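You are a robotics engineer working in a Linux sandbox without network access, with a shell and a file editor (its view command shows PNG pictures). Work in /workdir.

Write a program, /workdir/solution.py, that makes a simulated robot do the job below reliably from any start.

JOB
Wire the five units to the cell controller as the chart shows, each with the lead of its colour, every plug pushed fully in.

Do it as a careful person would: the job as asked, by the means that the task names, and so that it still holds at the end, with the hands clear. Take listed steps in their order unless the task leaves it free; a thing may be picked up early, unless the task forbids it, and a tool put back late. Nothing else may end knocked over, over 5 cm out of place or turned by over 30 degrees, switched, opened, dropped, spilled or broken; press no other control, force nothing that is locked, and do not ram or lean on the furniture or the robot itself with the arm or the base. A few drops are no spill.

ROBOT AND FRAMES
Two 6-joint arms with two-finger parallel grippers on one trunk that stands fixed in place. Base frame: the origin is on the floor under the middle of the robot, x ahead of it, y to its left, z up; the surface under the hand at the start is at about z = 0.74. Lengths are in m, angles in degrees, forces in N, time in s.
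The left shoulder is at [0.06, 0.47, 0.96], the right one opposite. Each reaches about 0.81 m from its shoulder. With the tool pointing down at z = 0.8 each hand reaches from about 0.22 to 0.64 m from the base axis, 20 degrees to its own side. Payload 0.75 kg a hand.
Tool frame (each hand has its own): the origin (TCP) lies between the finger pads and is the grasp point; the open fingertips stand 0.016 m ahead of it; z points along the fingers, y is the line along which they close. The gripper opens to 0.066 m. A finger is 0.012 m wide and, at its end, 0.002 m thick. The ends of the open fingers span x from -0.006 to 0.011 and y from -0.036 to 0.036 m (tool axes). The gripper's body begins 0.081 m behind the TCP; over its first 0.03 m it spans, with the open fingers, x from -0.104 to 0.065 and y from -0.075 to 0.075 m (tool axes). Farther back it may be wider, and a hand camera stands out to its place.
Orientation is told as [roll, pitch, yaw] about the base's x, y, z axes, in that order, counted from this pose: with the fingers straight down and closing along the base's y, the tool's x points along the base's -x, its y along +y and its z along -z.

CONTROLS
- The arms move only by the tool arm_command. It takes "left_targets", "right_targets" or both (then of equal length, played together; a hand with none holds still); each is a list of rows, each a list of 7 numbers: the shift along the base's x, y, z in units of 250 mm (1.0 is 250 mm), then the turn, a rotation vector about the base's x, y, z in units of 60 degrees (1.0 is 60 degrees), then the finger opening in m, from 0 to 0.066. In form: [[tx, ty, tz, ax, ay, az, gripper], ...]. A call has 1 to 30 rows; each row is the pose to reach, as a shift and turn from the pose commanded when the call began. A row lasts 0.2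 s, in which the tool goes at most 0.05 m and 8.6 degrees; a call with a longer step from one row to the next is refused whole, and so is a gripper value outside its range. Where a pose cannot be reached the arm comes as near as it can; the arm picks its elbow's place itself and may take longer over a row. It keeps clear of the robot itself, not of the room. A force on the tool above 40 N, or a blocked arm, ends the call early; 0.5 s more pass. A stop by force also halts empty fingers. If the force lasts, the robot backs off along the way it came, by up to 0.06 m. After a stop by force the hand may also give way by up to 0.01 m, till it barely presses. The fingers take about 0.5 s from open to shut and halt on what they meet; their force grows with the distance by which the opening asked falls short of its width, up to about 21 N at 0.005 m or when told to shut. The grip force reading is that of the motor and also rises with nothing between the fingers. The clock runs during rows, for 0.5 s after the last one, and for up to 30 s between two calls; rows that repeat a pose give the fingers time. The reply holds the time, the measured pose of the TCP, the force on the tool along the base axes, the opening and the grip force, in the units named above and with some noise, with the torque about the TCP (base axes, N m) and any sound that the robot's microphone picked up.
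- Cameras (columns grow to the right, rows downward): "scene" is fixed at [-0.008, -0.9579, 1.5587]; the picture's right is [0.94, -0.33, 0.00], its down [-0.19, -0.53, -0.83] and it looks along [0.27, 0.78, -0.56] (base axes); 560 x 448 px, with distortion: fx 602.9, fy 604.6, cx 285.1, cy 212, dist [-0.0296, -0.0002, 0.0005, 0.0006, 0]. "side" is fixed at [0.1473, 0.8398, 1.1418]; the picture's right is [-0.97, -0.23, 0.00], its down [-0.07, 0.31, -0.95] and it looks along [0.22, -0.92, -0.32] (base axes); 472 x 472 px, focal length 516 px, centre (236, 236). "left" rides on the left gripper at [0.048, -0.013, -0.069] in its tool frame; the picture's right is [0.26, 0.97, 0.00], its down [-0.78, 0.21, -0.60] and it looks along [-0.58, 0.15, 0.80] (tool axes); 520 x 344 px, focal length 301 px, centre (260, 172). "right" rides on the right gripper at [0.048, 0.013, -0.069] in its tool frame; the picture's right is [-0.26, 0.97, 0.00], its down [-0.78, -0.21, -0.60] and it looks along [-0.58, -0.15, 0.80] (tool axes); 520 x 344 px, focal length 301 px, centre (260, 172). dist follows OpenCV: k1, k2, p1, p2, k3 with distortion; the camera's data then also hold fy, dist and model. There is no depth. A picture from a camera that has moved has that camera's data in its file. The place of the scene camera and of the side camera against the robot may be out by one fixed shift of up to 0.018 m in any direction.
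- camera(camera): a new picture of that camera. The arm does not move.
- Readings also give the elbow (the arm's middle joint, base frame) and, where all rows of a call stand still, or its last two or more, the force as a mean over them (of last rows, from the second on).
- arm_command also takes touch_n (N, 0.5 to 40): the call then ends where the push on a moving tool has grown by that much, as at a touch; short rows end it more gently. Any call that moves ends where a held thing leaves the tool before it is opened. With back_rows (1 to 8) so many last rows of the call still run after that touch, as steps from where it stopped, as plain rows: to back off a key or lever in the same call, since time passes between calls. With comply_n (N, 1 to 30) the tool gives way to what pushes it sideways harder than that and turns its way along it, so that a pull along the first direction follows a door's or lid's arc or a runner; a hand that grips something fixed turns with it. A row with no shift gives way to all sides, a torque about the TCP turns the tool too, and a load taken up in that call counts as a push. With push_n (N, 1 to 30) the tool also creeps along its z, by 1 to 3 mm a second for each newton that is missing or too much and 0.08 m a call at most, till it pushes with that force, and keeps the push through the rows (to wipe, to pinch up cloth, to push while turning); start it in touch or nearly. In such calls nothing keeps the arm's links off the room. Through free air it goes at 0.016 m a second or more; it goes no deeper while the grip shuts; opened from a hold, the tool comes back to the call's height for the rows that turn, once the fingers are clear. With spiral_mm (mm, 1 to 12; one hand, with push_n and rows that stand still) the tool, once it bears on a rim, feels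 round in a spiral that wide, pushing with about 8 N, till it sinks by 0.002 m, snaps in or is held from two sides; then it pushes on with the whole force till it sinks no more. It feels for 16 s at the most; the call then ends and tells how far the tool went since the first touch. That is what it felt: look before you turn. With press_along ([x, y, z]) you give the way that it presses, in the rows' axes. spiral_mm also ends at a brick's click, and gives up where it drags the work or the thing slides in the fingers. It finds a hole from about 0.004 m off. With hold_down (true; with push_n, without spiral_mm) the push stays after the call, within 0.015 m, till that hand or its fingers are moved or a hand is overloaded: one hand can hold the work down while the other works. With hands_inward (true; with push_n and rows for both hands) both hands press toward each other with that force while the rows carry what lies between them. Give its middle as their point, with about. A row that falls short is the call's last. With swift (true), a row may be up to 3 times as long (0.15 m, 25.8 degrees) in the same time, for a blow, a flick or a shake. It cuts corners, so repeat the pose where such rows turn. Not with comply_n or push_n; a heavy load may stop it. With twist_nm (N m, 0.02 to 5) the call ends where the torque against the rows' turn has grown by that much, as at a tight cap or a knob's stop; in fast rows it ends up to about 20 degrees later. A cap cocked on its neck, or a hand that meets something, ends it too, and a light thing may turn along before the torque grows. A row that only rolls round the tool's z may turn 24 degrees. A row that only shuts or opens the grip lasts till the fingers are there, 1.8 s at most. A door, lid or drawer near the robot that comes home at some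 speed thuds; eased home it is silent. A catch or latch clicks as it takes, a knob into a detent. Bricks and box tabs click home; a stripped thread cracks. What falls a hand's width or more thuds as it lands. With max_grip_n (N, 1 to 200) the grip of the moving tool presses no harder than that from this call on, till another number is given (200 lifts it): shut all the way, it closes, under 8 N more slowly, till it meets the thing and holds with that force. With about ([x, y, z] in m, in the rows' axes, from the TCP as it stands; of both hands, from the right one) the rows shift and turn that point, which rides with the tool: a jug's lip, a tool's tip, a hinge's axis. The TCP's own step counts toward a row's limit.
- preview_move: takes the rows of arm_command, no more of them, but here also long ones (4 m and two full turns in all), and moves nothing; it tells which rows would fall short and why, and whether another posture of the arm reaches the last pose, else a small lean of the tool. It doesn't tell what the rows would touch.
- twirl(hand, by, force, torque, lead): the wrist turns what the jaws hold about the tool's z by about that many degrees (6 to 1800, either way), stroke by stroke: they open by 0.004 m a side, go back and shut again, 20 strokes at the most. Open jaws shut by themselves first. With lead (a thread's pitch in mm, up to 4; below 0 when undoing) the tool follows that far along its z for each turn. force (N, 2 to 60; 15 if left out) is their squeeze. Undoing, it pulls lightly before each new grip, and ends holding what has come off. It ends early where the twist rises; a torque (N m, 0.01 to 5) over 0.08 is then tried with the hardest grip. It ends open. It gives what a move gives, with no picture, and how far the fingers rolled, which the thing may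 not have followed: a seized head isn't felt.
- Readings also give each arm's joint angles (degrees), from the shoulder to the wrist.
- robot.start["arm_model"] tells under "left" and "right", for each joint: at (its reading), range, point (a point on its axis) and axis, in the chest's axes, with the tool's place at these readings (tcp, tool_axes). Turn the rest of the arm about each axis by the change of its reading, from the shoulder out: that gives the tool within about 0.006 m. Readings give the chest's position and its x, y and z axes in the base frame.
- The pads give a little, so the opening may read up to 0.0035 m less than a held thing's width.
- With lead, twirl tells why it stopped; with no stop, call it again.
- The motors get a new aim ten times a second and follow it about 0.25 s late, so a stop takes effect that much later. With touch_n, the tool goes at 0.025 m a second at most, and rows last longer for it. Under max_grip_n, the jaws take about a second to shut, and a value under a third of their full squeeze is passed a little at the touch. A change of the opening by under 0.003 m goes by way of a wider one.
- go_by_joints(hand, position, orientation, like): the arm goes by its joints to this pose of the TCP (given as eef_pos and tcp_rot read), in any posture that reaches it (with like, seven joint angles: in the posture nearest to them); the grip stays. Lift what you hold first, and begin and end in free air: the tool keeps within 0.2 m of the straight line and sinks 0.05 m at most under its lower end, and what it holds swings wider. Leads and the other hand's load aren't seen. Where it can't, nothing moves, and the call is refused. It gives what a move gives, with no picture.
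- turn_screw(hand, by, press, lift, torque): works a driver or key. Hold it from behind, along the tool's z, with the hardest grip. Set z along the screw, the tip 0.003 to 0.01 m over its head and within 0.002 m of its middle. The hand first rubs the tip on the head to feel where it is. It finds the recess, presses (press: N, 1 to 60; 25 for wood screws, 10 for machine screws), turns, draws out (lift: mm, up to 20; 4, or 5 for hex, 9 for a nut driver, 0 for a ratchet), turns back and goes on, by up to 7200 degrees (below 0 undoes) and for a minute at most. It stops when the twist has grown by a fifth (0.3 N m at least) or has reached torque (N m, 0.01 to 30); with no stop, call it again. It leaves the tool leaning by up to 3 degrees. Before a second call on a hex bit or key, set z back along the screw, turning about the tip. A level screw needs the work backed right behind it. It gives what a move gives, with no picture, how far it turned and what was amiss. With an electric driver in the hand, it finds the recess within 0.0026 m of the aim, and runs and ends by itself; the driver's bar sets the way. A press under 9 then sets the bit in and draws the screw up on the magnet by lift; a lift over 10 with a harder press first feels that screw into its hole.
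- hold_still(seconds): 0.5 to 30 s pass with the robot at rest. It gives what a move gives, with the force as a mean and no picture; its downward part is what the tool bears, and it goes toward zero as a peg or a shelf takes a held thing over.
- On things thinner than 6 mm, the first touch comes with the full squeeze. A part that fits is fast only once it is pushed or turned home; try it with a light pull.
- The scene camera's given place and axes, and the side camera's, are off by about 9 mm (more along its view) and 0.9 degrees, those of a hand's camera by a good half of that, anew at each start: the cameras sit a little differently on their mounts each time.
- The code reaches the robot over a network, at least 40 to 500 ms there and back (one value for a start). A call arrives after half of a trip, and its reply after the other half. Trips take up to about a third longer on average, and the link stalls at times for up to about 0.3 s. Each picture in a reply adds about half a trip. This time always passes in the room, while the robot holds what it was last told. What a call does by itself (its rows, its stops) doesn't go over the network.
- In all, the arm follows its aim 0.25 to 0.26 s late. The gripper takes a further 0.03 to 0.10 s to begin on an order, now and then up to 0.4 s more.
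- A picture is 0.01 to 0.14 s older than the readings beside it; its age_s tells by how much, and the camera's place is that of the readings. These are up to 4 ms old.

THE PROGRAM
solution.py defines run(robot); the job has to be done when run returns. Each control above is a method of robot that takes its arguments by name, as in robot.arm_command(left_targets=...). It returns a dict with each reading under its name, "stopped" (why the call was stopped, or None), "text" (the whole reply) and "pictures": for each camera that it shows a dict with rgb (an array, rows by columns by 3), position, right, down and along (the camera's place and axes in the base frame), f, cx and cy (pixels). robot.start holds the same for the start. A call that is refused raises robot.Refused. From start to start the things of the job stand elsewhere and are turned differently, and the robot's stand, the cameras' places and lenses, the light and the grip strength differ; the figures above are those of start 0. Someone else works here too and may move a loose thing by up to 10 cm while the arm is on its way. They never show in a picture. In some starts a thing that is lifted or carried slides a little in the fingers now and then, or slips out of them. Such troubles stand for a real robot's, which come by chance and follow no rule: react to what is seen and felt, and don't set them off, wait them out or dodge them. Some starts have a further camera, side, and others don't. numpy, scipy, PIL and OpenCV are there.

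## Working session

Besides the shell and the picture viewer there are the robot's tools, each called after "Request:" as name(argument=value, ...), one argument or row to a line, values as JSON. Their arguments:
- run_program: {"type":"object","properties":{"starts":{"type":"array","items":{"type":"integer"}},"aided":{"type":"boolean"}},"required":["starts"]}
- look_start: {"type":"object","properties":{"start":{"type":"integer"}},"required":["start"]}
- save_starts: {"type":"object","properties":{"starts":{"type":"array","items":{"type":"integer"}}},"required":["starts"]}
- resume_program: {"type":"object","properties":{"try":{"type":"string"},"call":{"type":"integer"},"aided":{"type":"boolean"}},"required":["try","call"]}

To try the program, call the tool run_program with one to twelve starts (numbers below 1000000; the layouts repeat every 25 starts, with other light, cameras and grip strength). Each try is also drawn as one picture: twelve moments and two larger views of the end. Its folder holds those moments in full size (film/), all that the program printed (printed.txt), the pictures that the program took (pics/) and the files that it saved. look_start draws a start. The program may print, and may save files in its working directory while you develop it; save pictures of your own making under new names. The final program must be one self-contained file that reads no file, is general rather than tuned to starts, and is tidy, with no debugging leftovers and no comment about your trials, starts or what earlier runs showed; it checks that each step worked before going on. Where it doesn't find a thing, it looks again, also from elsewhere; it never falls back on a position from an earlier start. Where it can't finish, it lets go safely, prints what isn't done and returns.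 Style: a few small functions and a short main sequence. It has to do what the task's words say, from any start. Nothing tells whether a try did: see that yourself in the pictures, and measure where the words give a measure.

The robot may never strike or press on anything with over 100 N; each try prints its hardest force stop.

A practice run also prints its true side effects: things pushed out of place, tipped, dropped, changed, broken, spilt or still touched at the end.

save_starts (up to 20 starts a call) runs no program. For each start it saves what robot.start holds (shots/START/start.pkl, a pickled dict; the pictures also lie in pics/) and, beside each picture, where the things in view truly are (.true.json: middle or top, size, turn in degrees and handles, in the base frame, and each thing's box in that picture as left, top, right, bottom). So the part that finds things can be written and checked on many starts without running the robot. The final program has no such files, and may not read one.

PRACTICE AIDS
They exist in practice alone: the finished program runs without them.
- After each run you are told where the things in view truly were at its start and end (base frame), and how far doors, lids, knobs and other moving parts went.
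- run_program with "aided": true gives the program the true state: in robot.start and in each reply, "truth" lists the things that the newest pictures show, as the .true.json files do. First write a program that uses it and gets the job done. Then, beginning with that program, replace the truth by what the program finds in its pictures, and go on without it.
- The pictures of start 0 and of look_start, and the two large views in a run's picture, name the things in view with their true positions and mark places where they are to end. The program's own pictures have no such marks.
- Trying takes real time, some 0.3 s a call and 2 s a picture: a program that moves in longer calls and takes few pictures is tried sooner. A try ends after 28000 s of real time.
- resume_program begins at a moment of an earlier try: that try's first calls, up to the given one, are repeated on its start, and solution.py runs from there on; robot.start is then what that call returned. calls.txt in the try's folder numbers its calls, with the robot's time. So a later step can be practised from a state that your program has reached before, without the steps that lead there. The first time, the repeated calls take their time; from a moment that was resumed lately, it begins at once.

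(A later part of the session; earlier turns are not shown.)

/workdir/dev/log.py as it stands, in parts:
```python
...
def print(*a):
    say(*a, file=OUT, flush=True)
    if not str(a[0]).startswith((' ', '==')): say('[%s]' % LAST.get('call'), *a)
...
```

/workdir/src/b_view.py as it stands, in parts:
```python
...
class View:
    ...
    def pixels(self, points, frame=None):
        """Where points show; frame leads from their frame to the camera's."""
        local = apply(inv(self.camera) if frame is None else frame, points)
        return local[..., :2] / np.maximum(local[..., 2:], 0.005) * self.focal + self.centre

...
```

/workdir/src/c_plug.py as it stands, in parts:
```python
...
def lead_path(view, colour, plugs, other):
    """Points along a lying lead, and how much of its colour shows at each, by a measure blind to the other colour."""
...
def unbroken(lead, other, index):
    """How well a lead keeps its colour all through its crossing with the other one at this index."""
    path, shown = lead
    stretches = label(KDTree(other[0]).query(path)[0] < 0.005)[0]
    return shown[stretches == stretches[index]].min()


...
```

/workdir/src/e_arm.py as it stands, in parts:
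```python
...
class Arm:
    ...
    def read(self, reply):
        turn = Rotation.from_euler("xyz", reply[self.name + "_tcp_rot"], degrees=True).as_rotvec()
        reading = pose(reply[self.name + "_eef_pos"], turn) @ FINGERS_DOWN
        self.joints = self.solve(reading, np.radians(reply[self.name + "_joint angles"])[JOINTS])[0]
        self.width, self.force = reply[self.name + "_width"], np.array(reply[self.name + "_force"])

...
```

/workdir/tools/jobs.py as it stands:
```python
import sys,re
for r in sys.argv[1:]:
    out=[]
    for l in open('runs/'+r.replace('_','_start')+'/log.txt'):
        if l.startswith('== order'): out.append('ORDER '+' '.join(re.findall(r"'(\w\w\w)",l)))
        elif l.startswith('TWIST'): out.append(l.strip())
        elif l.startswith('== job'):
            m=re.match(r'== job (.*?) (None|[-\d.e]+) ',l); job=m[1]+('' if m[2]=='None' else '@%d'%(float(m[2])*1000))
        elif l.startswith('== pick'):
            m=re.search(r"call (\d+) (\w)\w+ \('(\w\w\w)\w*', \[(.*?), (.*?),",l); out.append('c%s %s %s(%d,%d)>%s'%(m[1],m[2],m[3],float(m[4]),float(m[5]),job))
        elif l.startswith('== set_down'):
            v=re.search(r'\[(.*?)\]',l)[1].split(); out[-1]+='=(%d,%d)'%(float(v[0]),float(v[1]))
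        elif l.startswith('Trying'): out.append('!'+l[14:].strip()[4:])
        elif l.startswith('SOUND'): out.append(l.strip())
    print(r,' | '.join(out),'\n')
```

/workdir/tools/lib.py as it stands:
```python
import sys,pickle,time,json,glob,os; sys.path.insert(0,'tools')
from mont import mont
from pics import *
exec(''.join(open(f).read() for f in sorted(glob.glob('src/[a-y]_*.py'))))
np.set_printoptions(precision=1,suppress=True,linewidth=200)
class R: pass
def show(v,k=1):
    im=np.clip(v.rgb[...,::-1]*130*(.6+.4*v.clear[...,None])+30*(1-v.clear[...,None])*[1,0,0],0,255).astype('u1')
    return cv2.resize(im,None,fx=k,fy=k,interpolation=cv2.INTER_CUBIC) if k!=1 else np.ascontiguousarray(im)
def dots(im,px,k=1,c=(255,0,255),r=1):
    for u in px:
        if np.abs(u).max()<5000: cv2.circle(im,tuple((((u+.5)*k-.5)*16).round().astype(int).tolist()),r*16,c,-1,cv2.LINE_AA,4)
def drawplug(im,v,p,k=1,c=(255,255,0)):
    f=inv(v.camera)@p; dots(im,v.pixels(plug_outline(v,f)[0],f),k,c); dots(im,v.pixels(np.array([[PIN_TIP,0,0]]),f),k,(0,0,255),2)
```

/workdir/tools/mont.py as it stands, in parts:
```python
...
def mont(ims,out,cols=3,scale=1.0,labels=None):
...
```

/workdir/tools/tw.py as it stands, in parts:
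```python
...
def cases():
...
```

View /workdir/view/a.png

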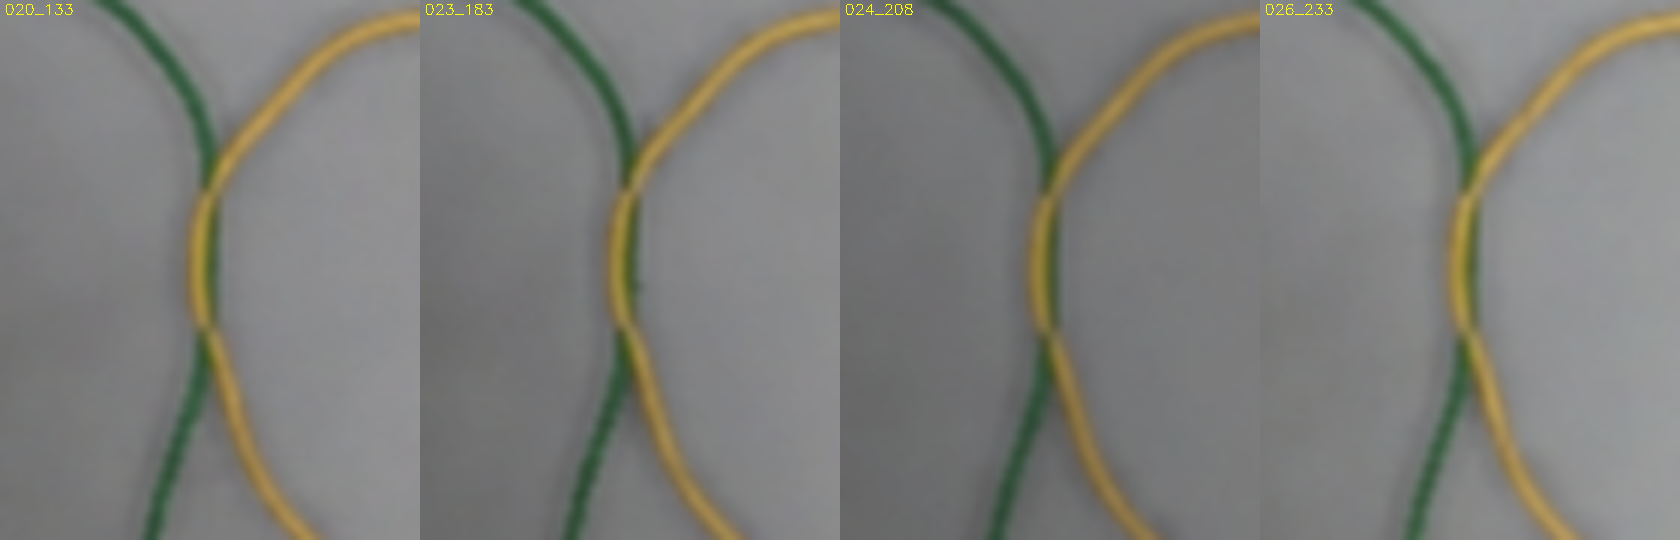

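```bash
cd /workdir && python tools/jobs.py 024_208 023_183 020_133 | cut -c1-1100; python tools/sl.py 026_start233 53-62 -r
```

```text
024_208 ORDER gre bla blu red yel | c42 r gre(-57,-284)>LAMP | c73 r yel(-32,-104)>IN@2000=(-190,-62) | c96 r gre(-49,-210)>OUT@3000 | c137 l bla(-62,16)>HORN@-92=(-150,-106) | c162 r yel(-58,-39)>STOP@84=(-210,85) | c185 l bla(-23,71)>OUT@1000 | c217 r bla(-146,-106)>HORN | c247 l red(-117,131)>24 V | c280 l yel(-183,-26)>STOP@84=(-110,85) | c302 r yel(-120,-64)>IN@2000 | !yellow plug could not be gripped | c319 r yel(-119,-68)>IN@2000 | c377 l blu(-125,256)>DOOR@15=(-210,1) | c399 l blu(-87,310)>IN@1000 | c430 r blu(-207,-1)>DOOR | c462 l red(-113,202)>SUPPLY | c493 l yel(-103,105)>STOP 

023_183 ORDER gre bla blu red yel | c40 r gre(-57,-284)>LAMP | c72 r yel(-32,-104)>IN@2000 | !her lead was caught with the yellow plug | c97 r yel(-35,-90)>IN@2000 | !her lead was caught with the yellow plug | c124 r yel(-29,-101)>IN@2000 | !her lead was caught with the yellow plug | !yellow plug had to be moved by its lead | c163 r gre(-135,-203)>OUT@3000 | c196 l bla(-63,17)>HORN@-84=(-210,-43) | c221 r yel(-56,-38)>STOP@-38=(-130,-24) | c243 l bla(-24,71)>OUT@1000 | c281 r bla(-201,-40)>HORN | !her lead was caught with the black plug | c303 l bla(-199,-13)>HORN | !black plug is not where it was | c334 l red(-117,132)>24 V | c391 l yel(-132,-22)>STOP@84 | !yellow plug lies the other way round | c423 l yel(-133,-21)>STOP@84 | !yellow plug hangs nose down | c457 l yel(-134,-21)>STOP@84 | !yellow plug hangs nose down | !yellow lead is out of reach | c519 l yel(-134,-20)>STOP@84 | !yellow plug lies the other way round | c551 l yel(-135,-20)>STOP@84=(-190,71) | c577 r bla(-200,-20)>HORN | c606 r yel(-165,-159)>IN@2000 | !her lead was caught with the yellow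 plug | c629 r yel(-154,-148)>I

020_133  
```

View /workdir/view/a.png

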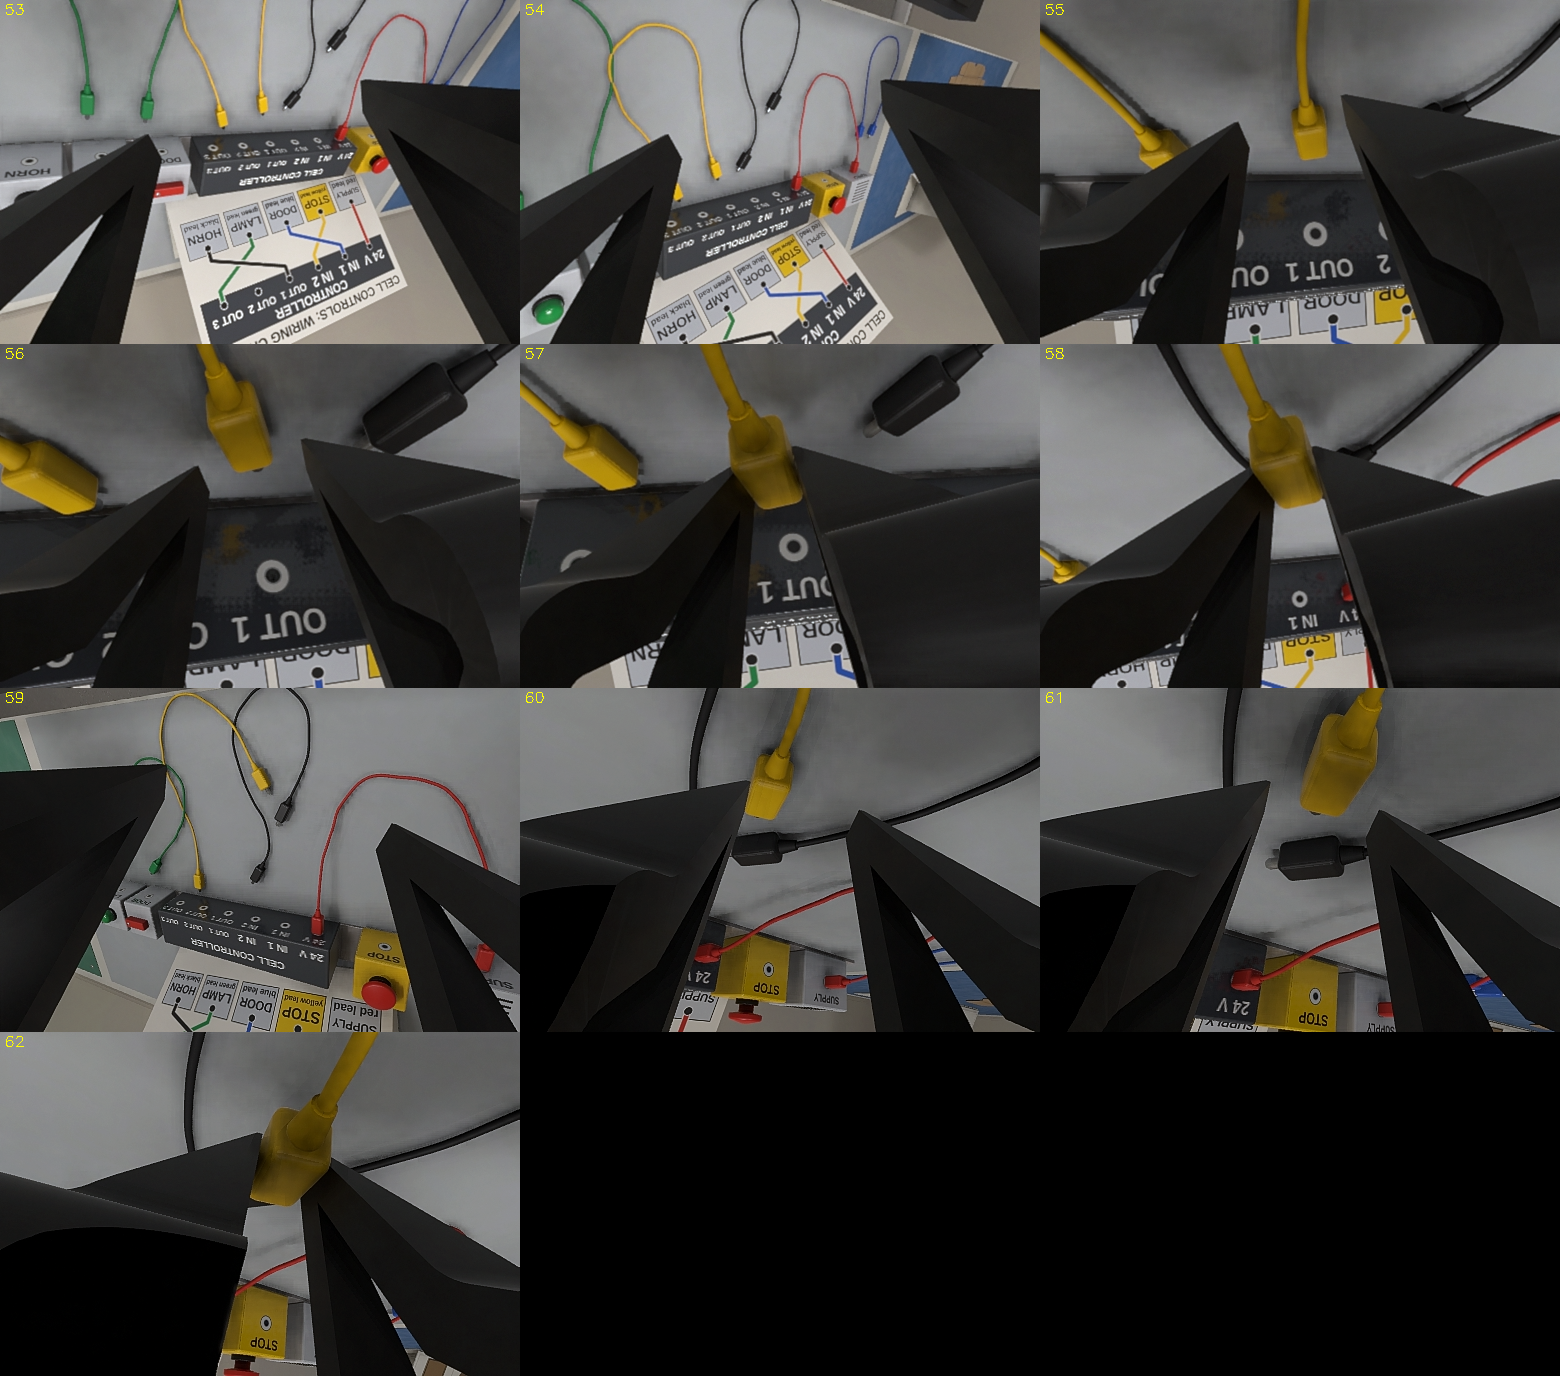

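```bash
cd /workdir && cat > /tmp/t.py <<'E'
exec(open('tools/tw.py').read().rsplit('if __name__',1)[0])
ims=[];names=[];done=set()
for name,t,v,leads in list(cases())[::-1]:
    key=(int(name[4:])%25,leads[0][0][:3],leads[1][0][:3])
    if key in done or min(len(l[1]) for l in leads)<2: continue
    done.add(key)
    one, other = (lead_path(v, *lead, mate[0]) for lead, mate in permutations(leads)); out=[]
    d=norm(one[0][:-1, None] - other[0][:-1], axis=2); st=label(d.min(1)<.005)[0]; S={}
    for i, j in zip(*np.nonzero(d< 0.005)):
        (a, b), (c, e) = one[0][i:i + 2], other[0][j:j + 2]
        turn = np.cross(b - a, e - c)[2]
        shares = np.cross(c - a, [e - c, b - a])[:, 2] / (turn + 1e-15)
        if shares.min() >= 0 and shares.max() < 1: S.setdefault(st[i],[]).append('%+d(%d,%d) %.2f/%.2f'%(np.sign(turn),a[0]*1000,a[1]*1000,unbroken(one, other, i), unbroken(other, one, j)))
    for s in range(1,st.max()+1):
        if len(S.get(s,[]))!=1:
            print(key,name,t,S.get(s), 'close mm', (st==s).sum()*1.2,'min %.1f'%(d[st==s].min()*1000))
            u=v.pixels(one[0][:-1][st==s].mean(0)).round().astype(int); v.clear[:]=1; im=show(v)
            ims.append(cv2.resize(cv2.getRectSubPix(im,(60,70),tuple(map(float,u))),None,fx=5,fy=5,interpolation=cv2.INTER_CUBIC)); names.append('%d %s %s'%key)
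mont(ims,'view/a.png',5,1,names)
E
python /tmp/t.py
```

```text
(13, 'bla', 'yel') 026_238 0.0 None close mm 31.2 min 0.6
(9, 'bla', 'yel') 026_234 0.0 None close mm 19.2 min 4.3
(8, 'yel', 'gre') 026_233 0.0 ['-1(-192,-180) 0.77/0.13', '+1(-212,-179) 0.77/0.13'] close mm 45.6 min 0.2
(17, 'bla', 'yel') 024_217 1.0 None close mm 49.199999999999996 min 0.5
(5, 'yel', 'gre') 023_180 0.0 ['-1(-190,-169) 1.00/-0.01', '+1(-194,-169) 1.00/-0.01'] close mm 39.6 min 0.0
```

View /workdir/view/a.png

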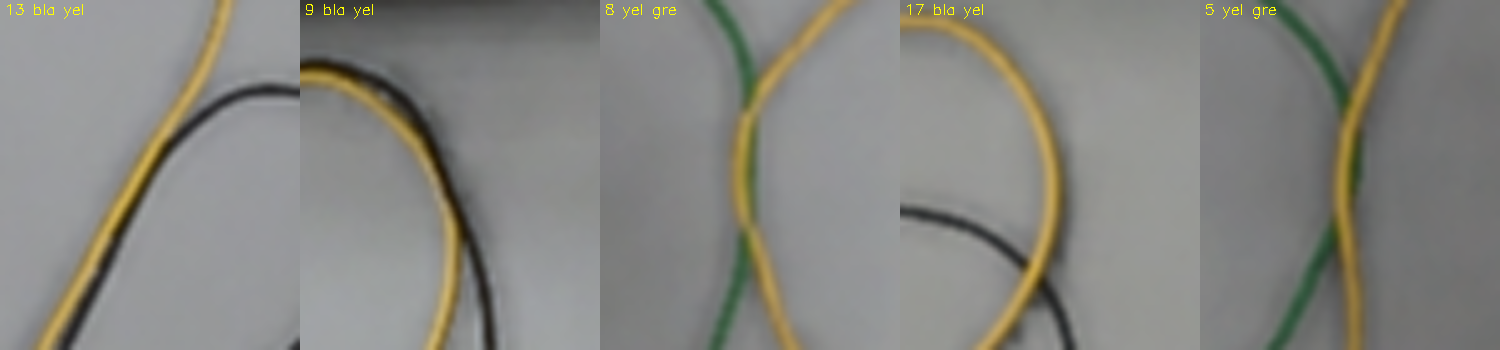

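```bash
cd /workdir; ls; ls src tools dev old; wc -l src/*.py; cat tools/build.sh
```

```text
__pycache__
dev
old
pics
runs
shots
solution.py
src
start0
tools
view
dev:
collect.py
fix.py
log.py
short.py
t1.py

old:
src1
v14
v15
v16
v18
v19
v21
v22
v23
v24
v25
v26

src:
a_geom.py
b_view.py
c_plug.py
d_chart.py
e_arm.py
f_plan.py
g_job.py

tools:
ba0.py
ba1.py
ba2.py
bs.py
build.sh
c1.py
c2.py
cal.py
cr.py
ct.py
ct2.py
d1.py
dp.py
ed.py
en.py
err.py
f1.py
f2.py
fing.py
fing2.py
fing3.py
h1.py
hi.py
j.py
j2.py
jobs.py
k1.py
k2.py
k3.py
k4.py
k5.py
k6.py
k7.py
kin.py
lay.py
lg.sh
lib.py
lk.py
lk2.py
lk3.py
lk4.py
mont.py
or.py
ortho.py
ov.py
p1.py
p2.py
pb.py
pics.py
pl.py
pl2.py
pm.py
rect.py
s2.py
s3.py
sheet.py
sl.py
st.py
sw.py
sw2.py
t1.py
t2.py
t3.py
t4.py
top.py
tr.py
tw.py
tw2.py
tw3.py
tw4.py
z.py
  124 src/a_geom.py
  289 src/b_view.py
  235 src/c_plug.py
   59 src/d_chart.py
  192 src/e_arm.py
  198 src/f_plan.py
  680 src/g_job.py
 1777 total
#!/bin/bash
# usage: build.sh [extra files]
cd /workdir; cat src/[a-y]_*.py "$@" > solution.py; python -m py_compile solution.py && wc -l solution.py
```

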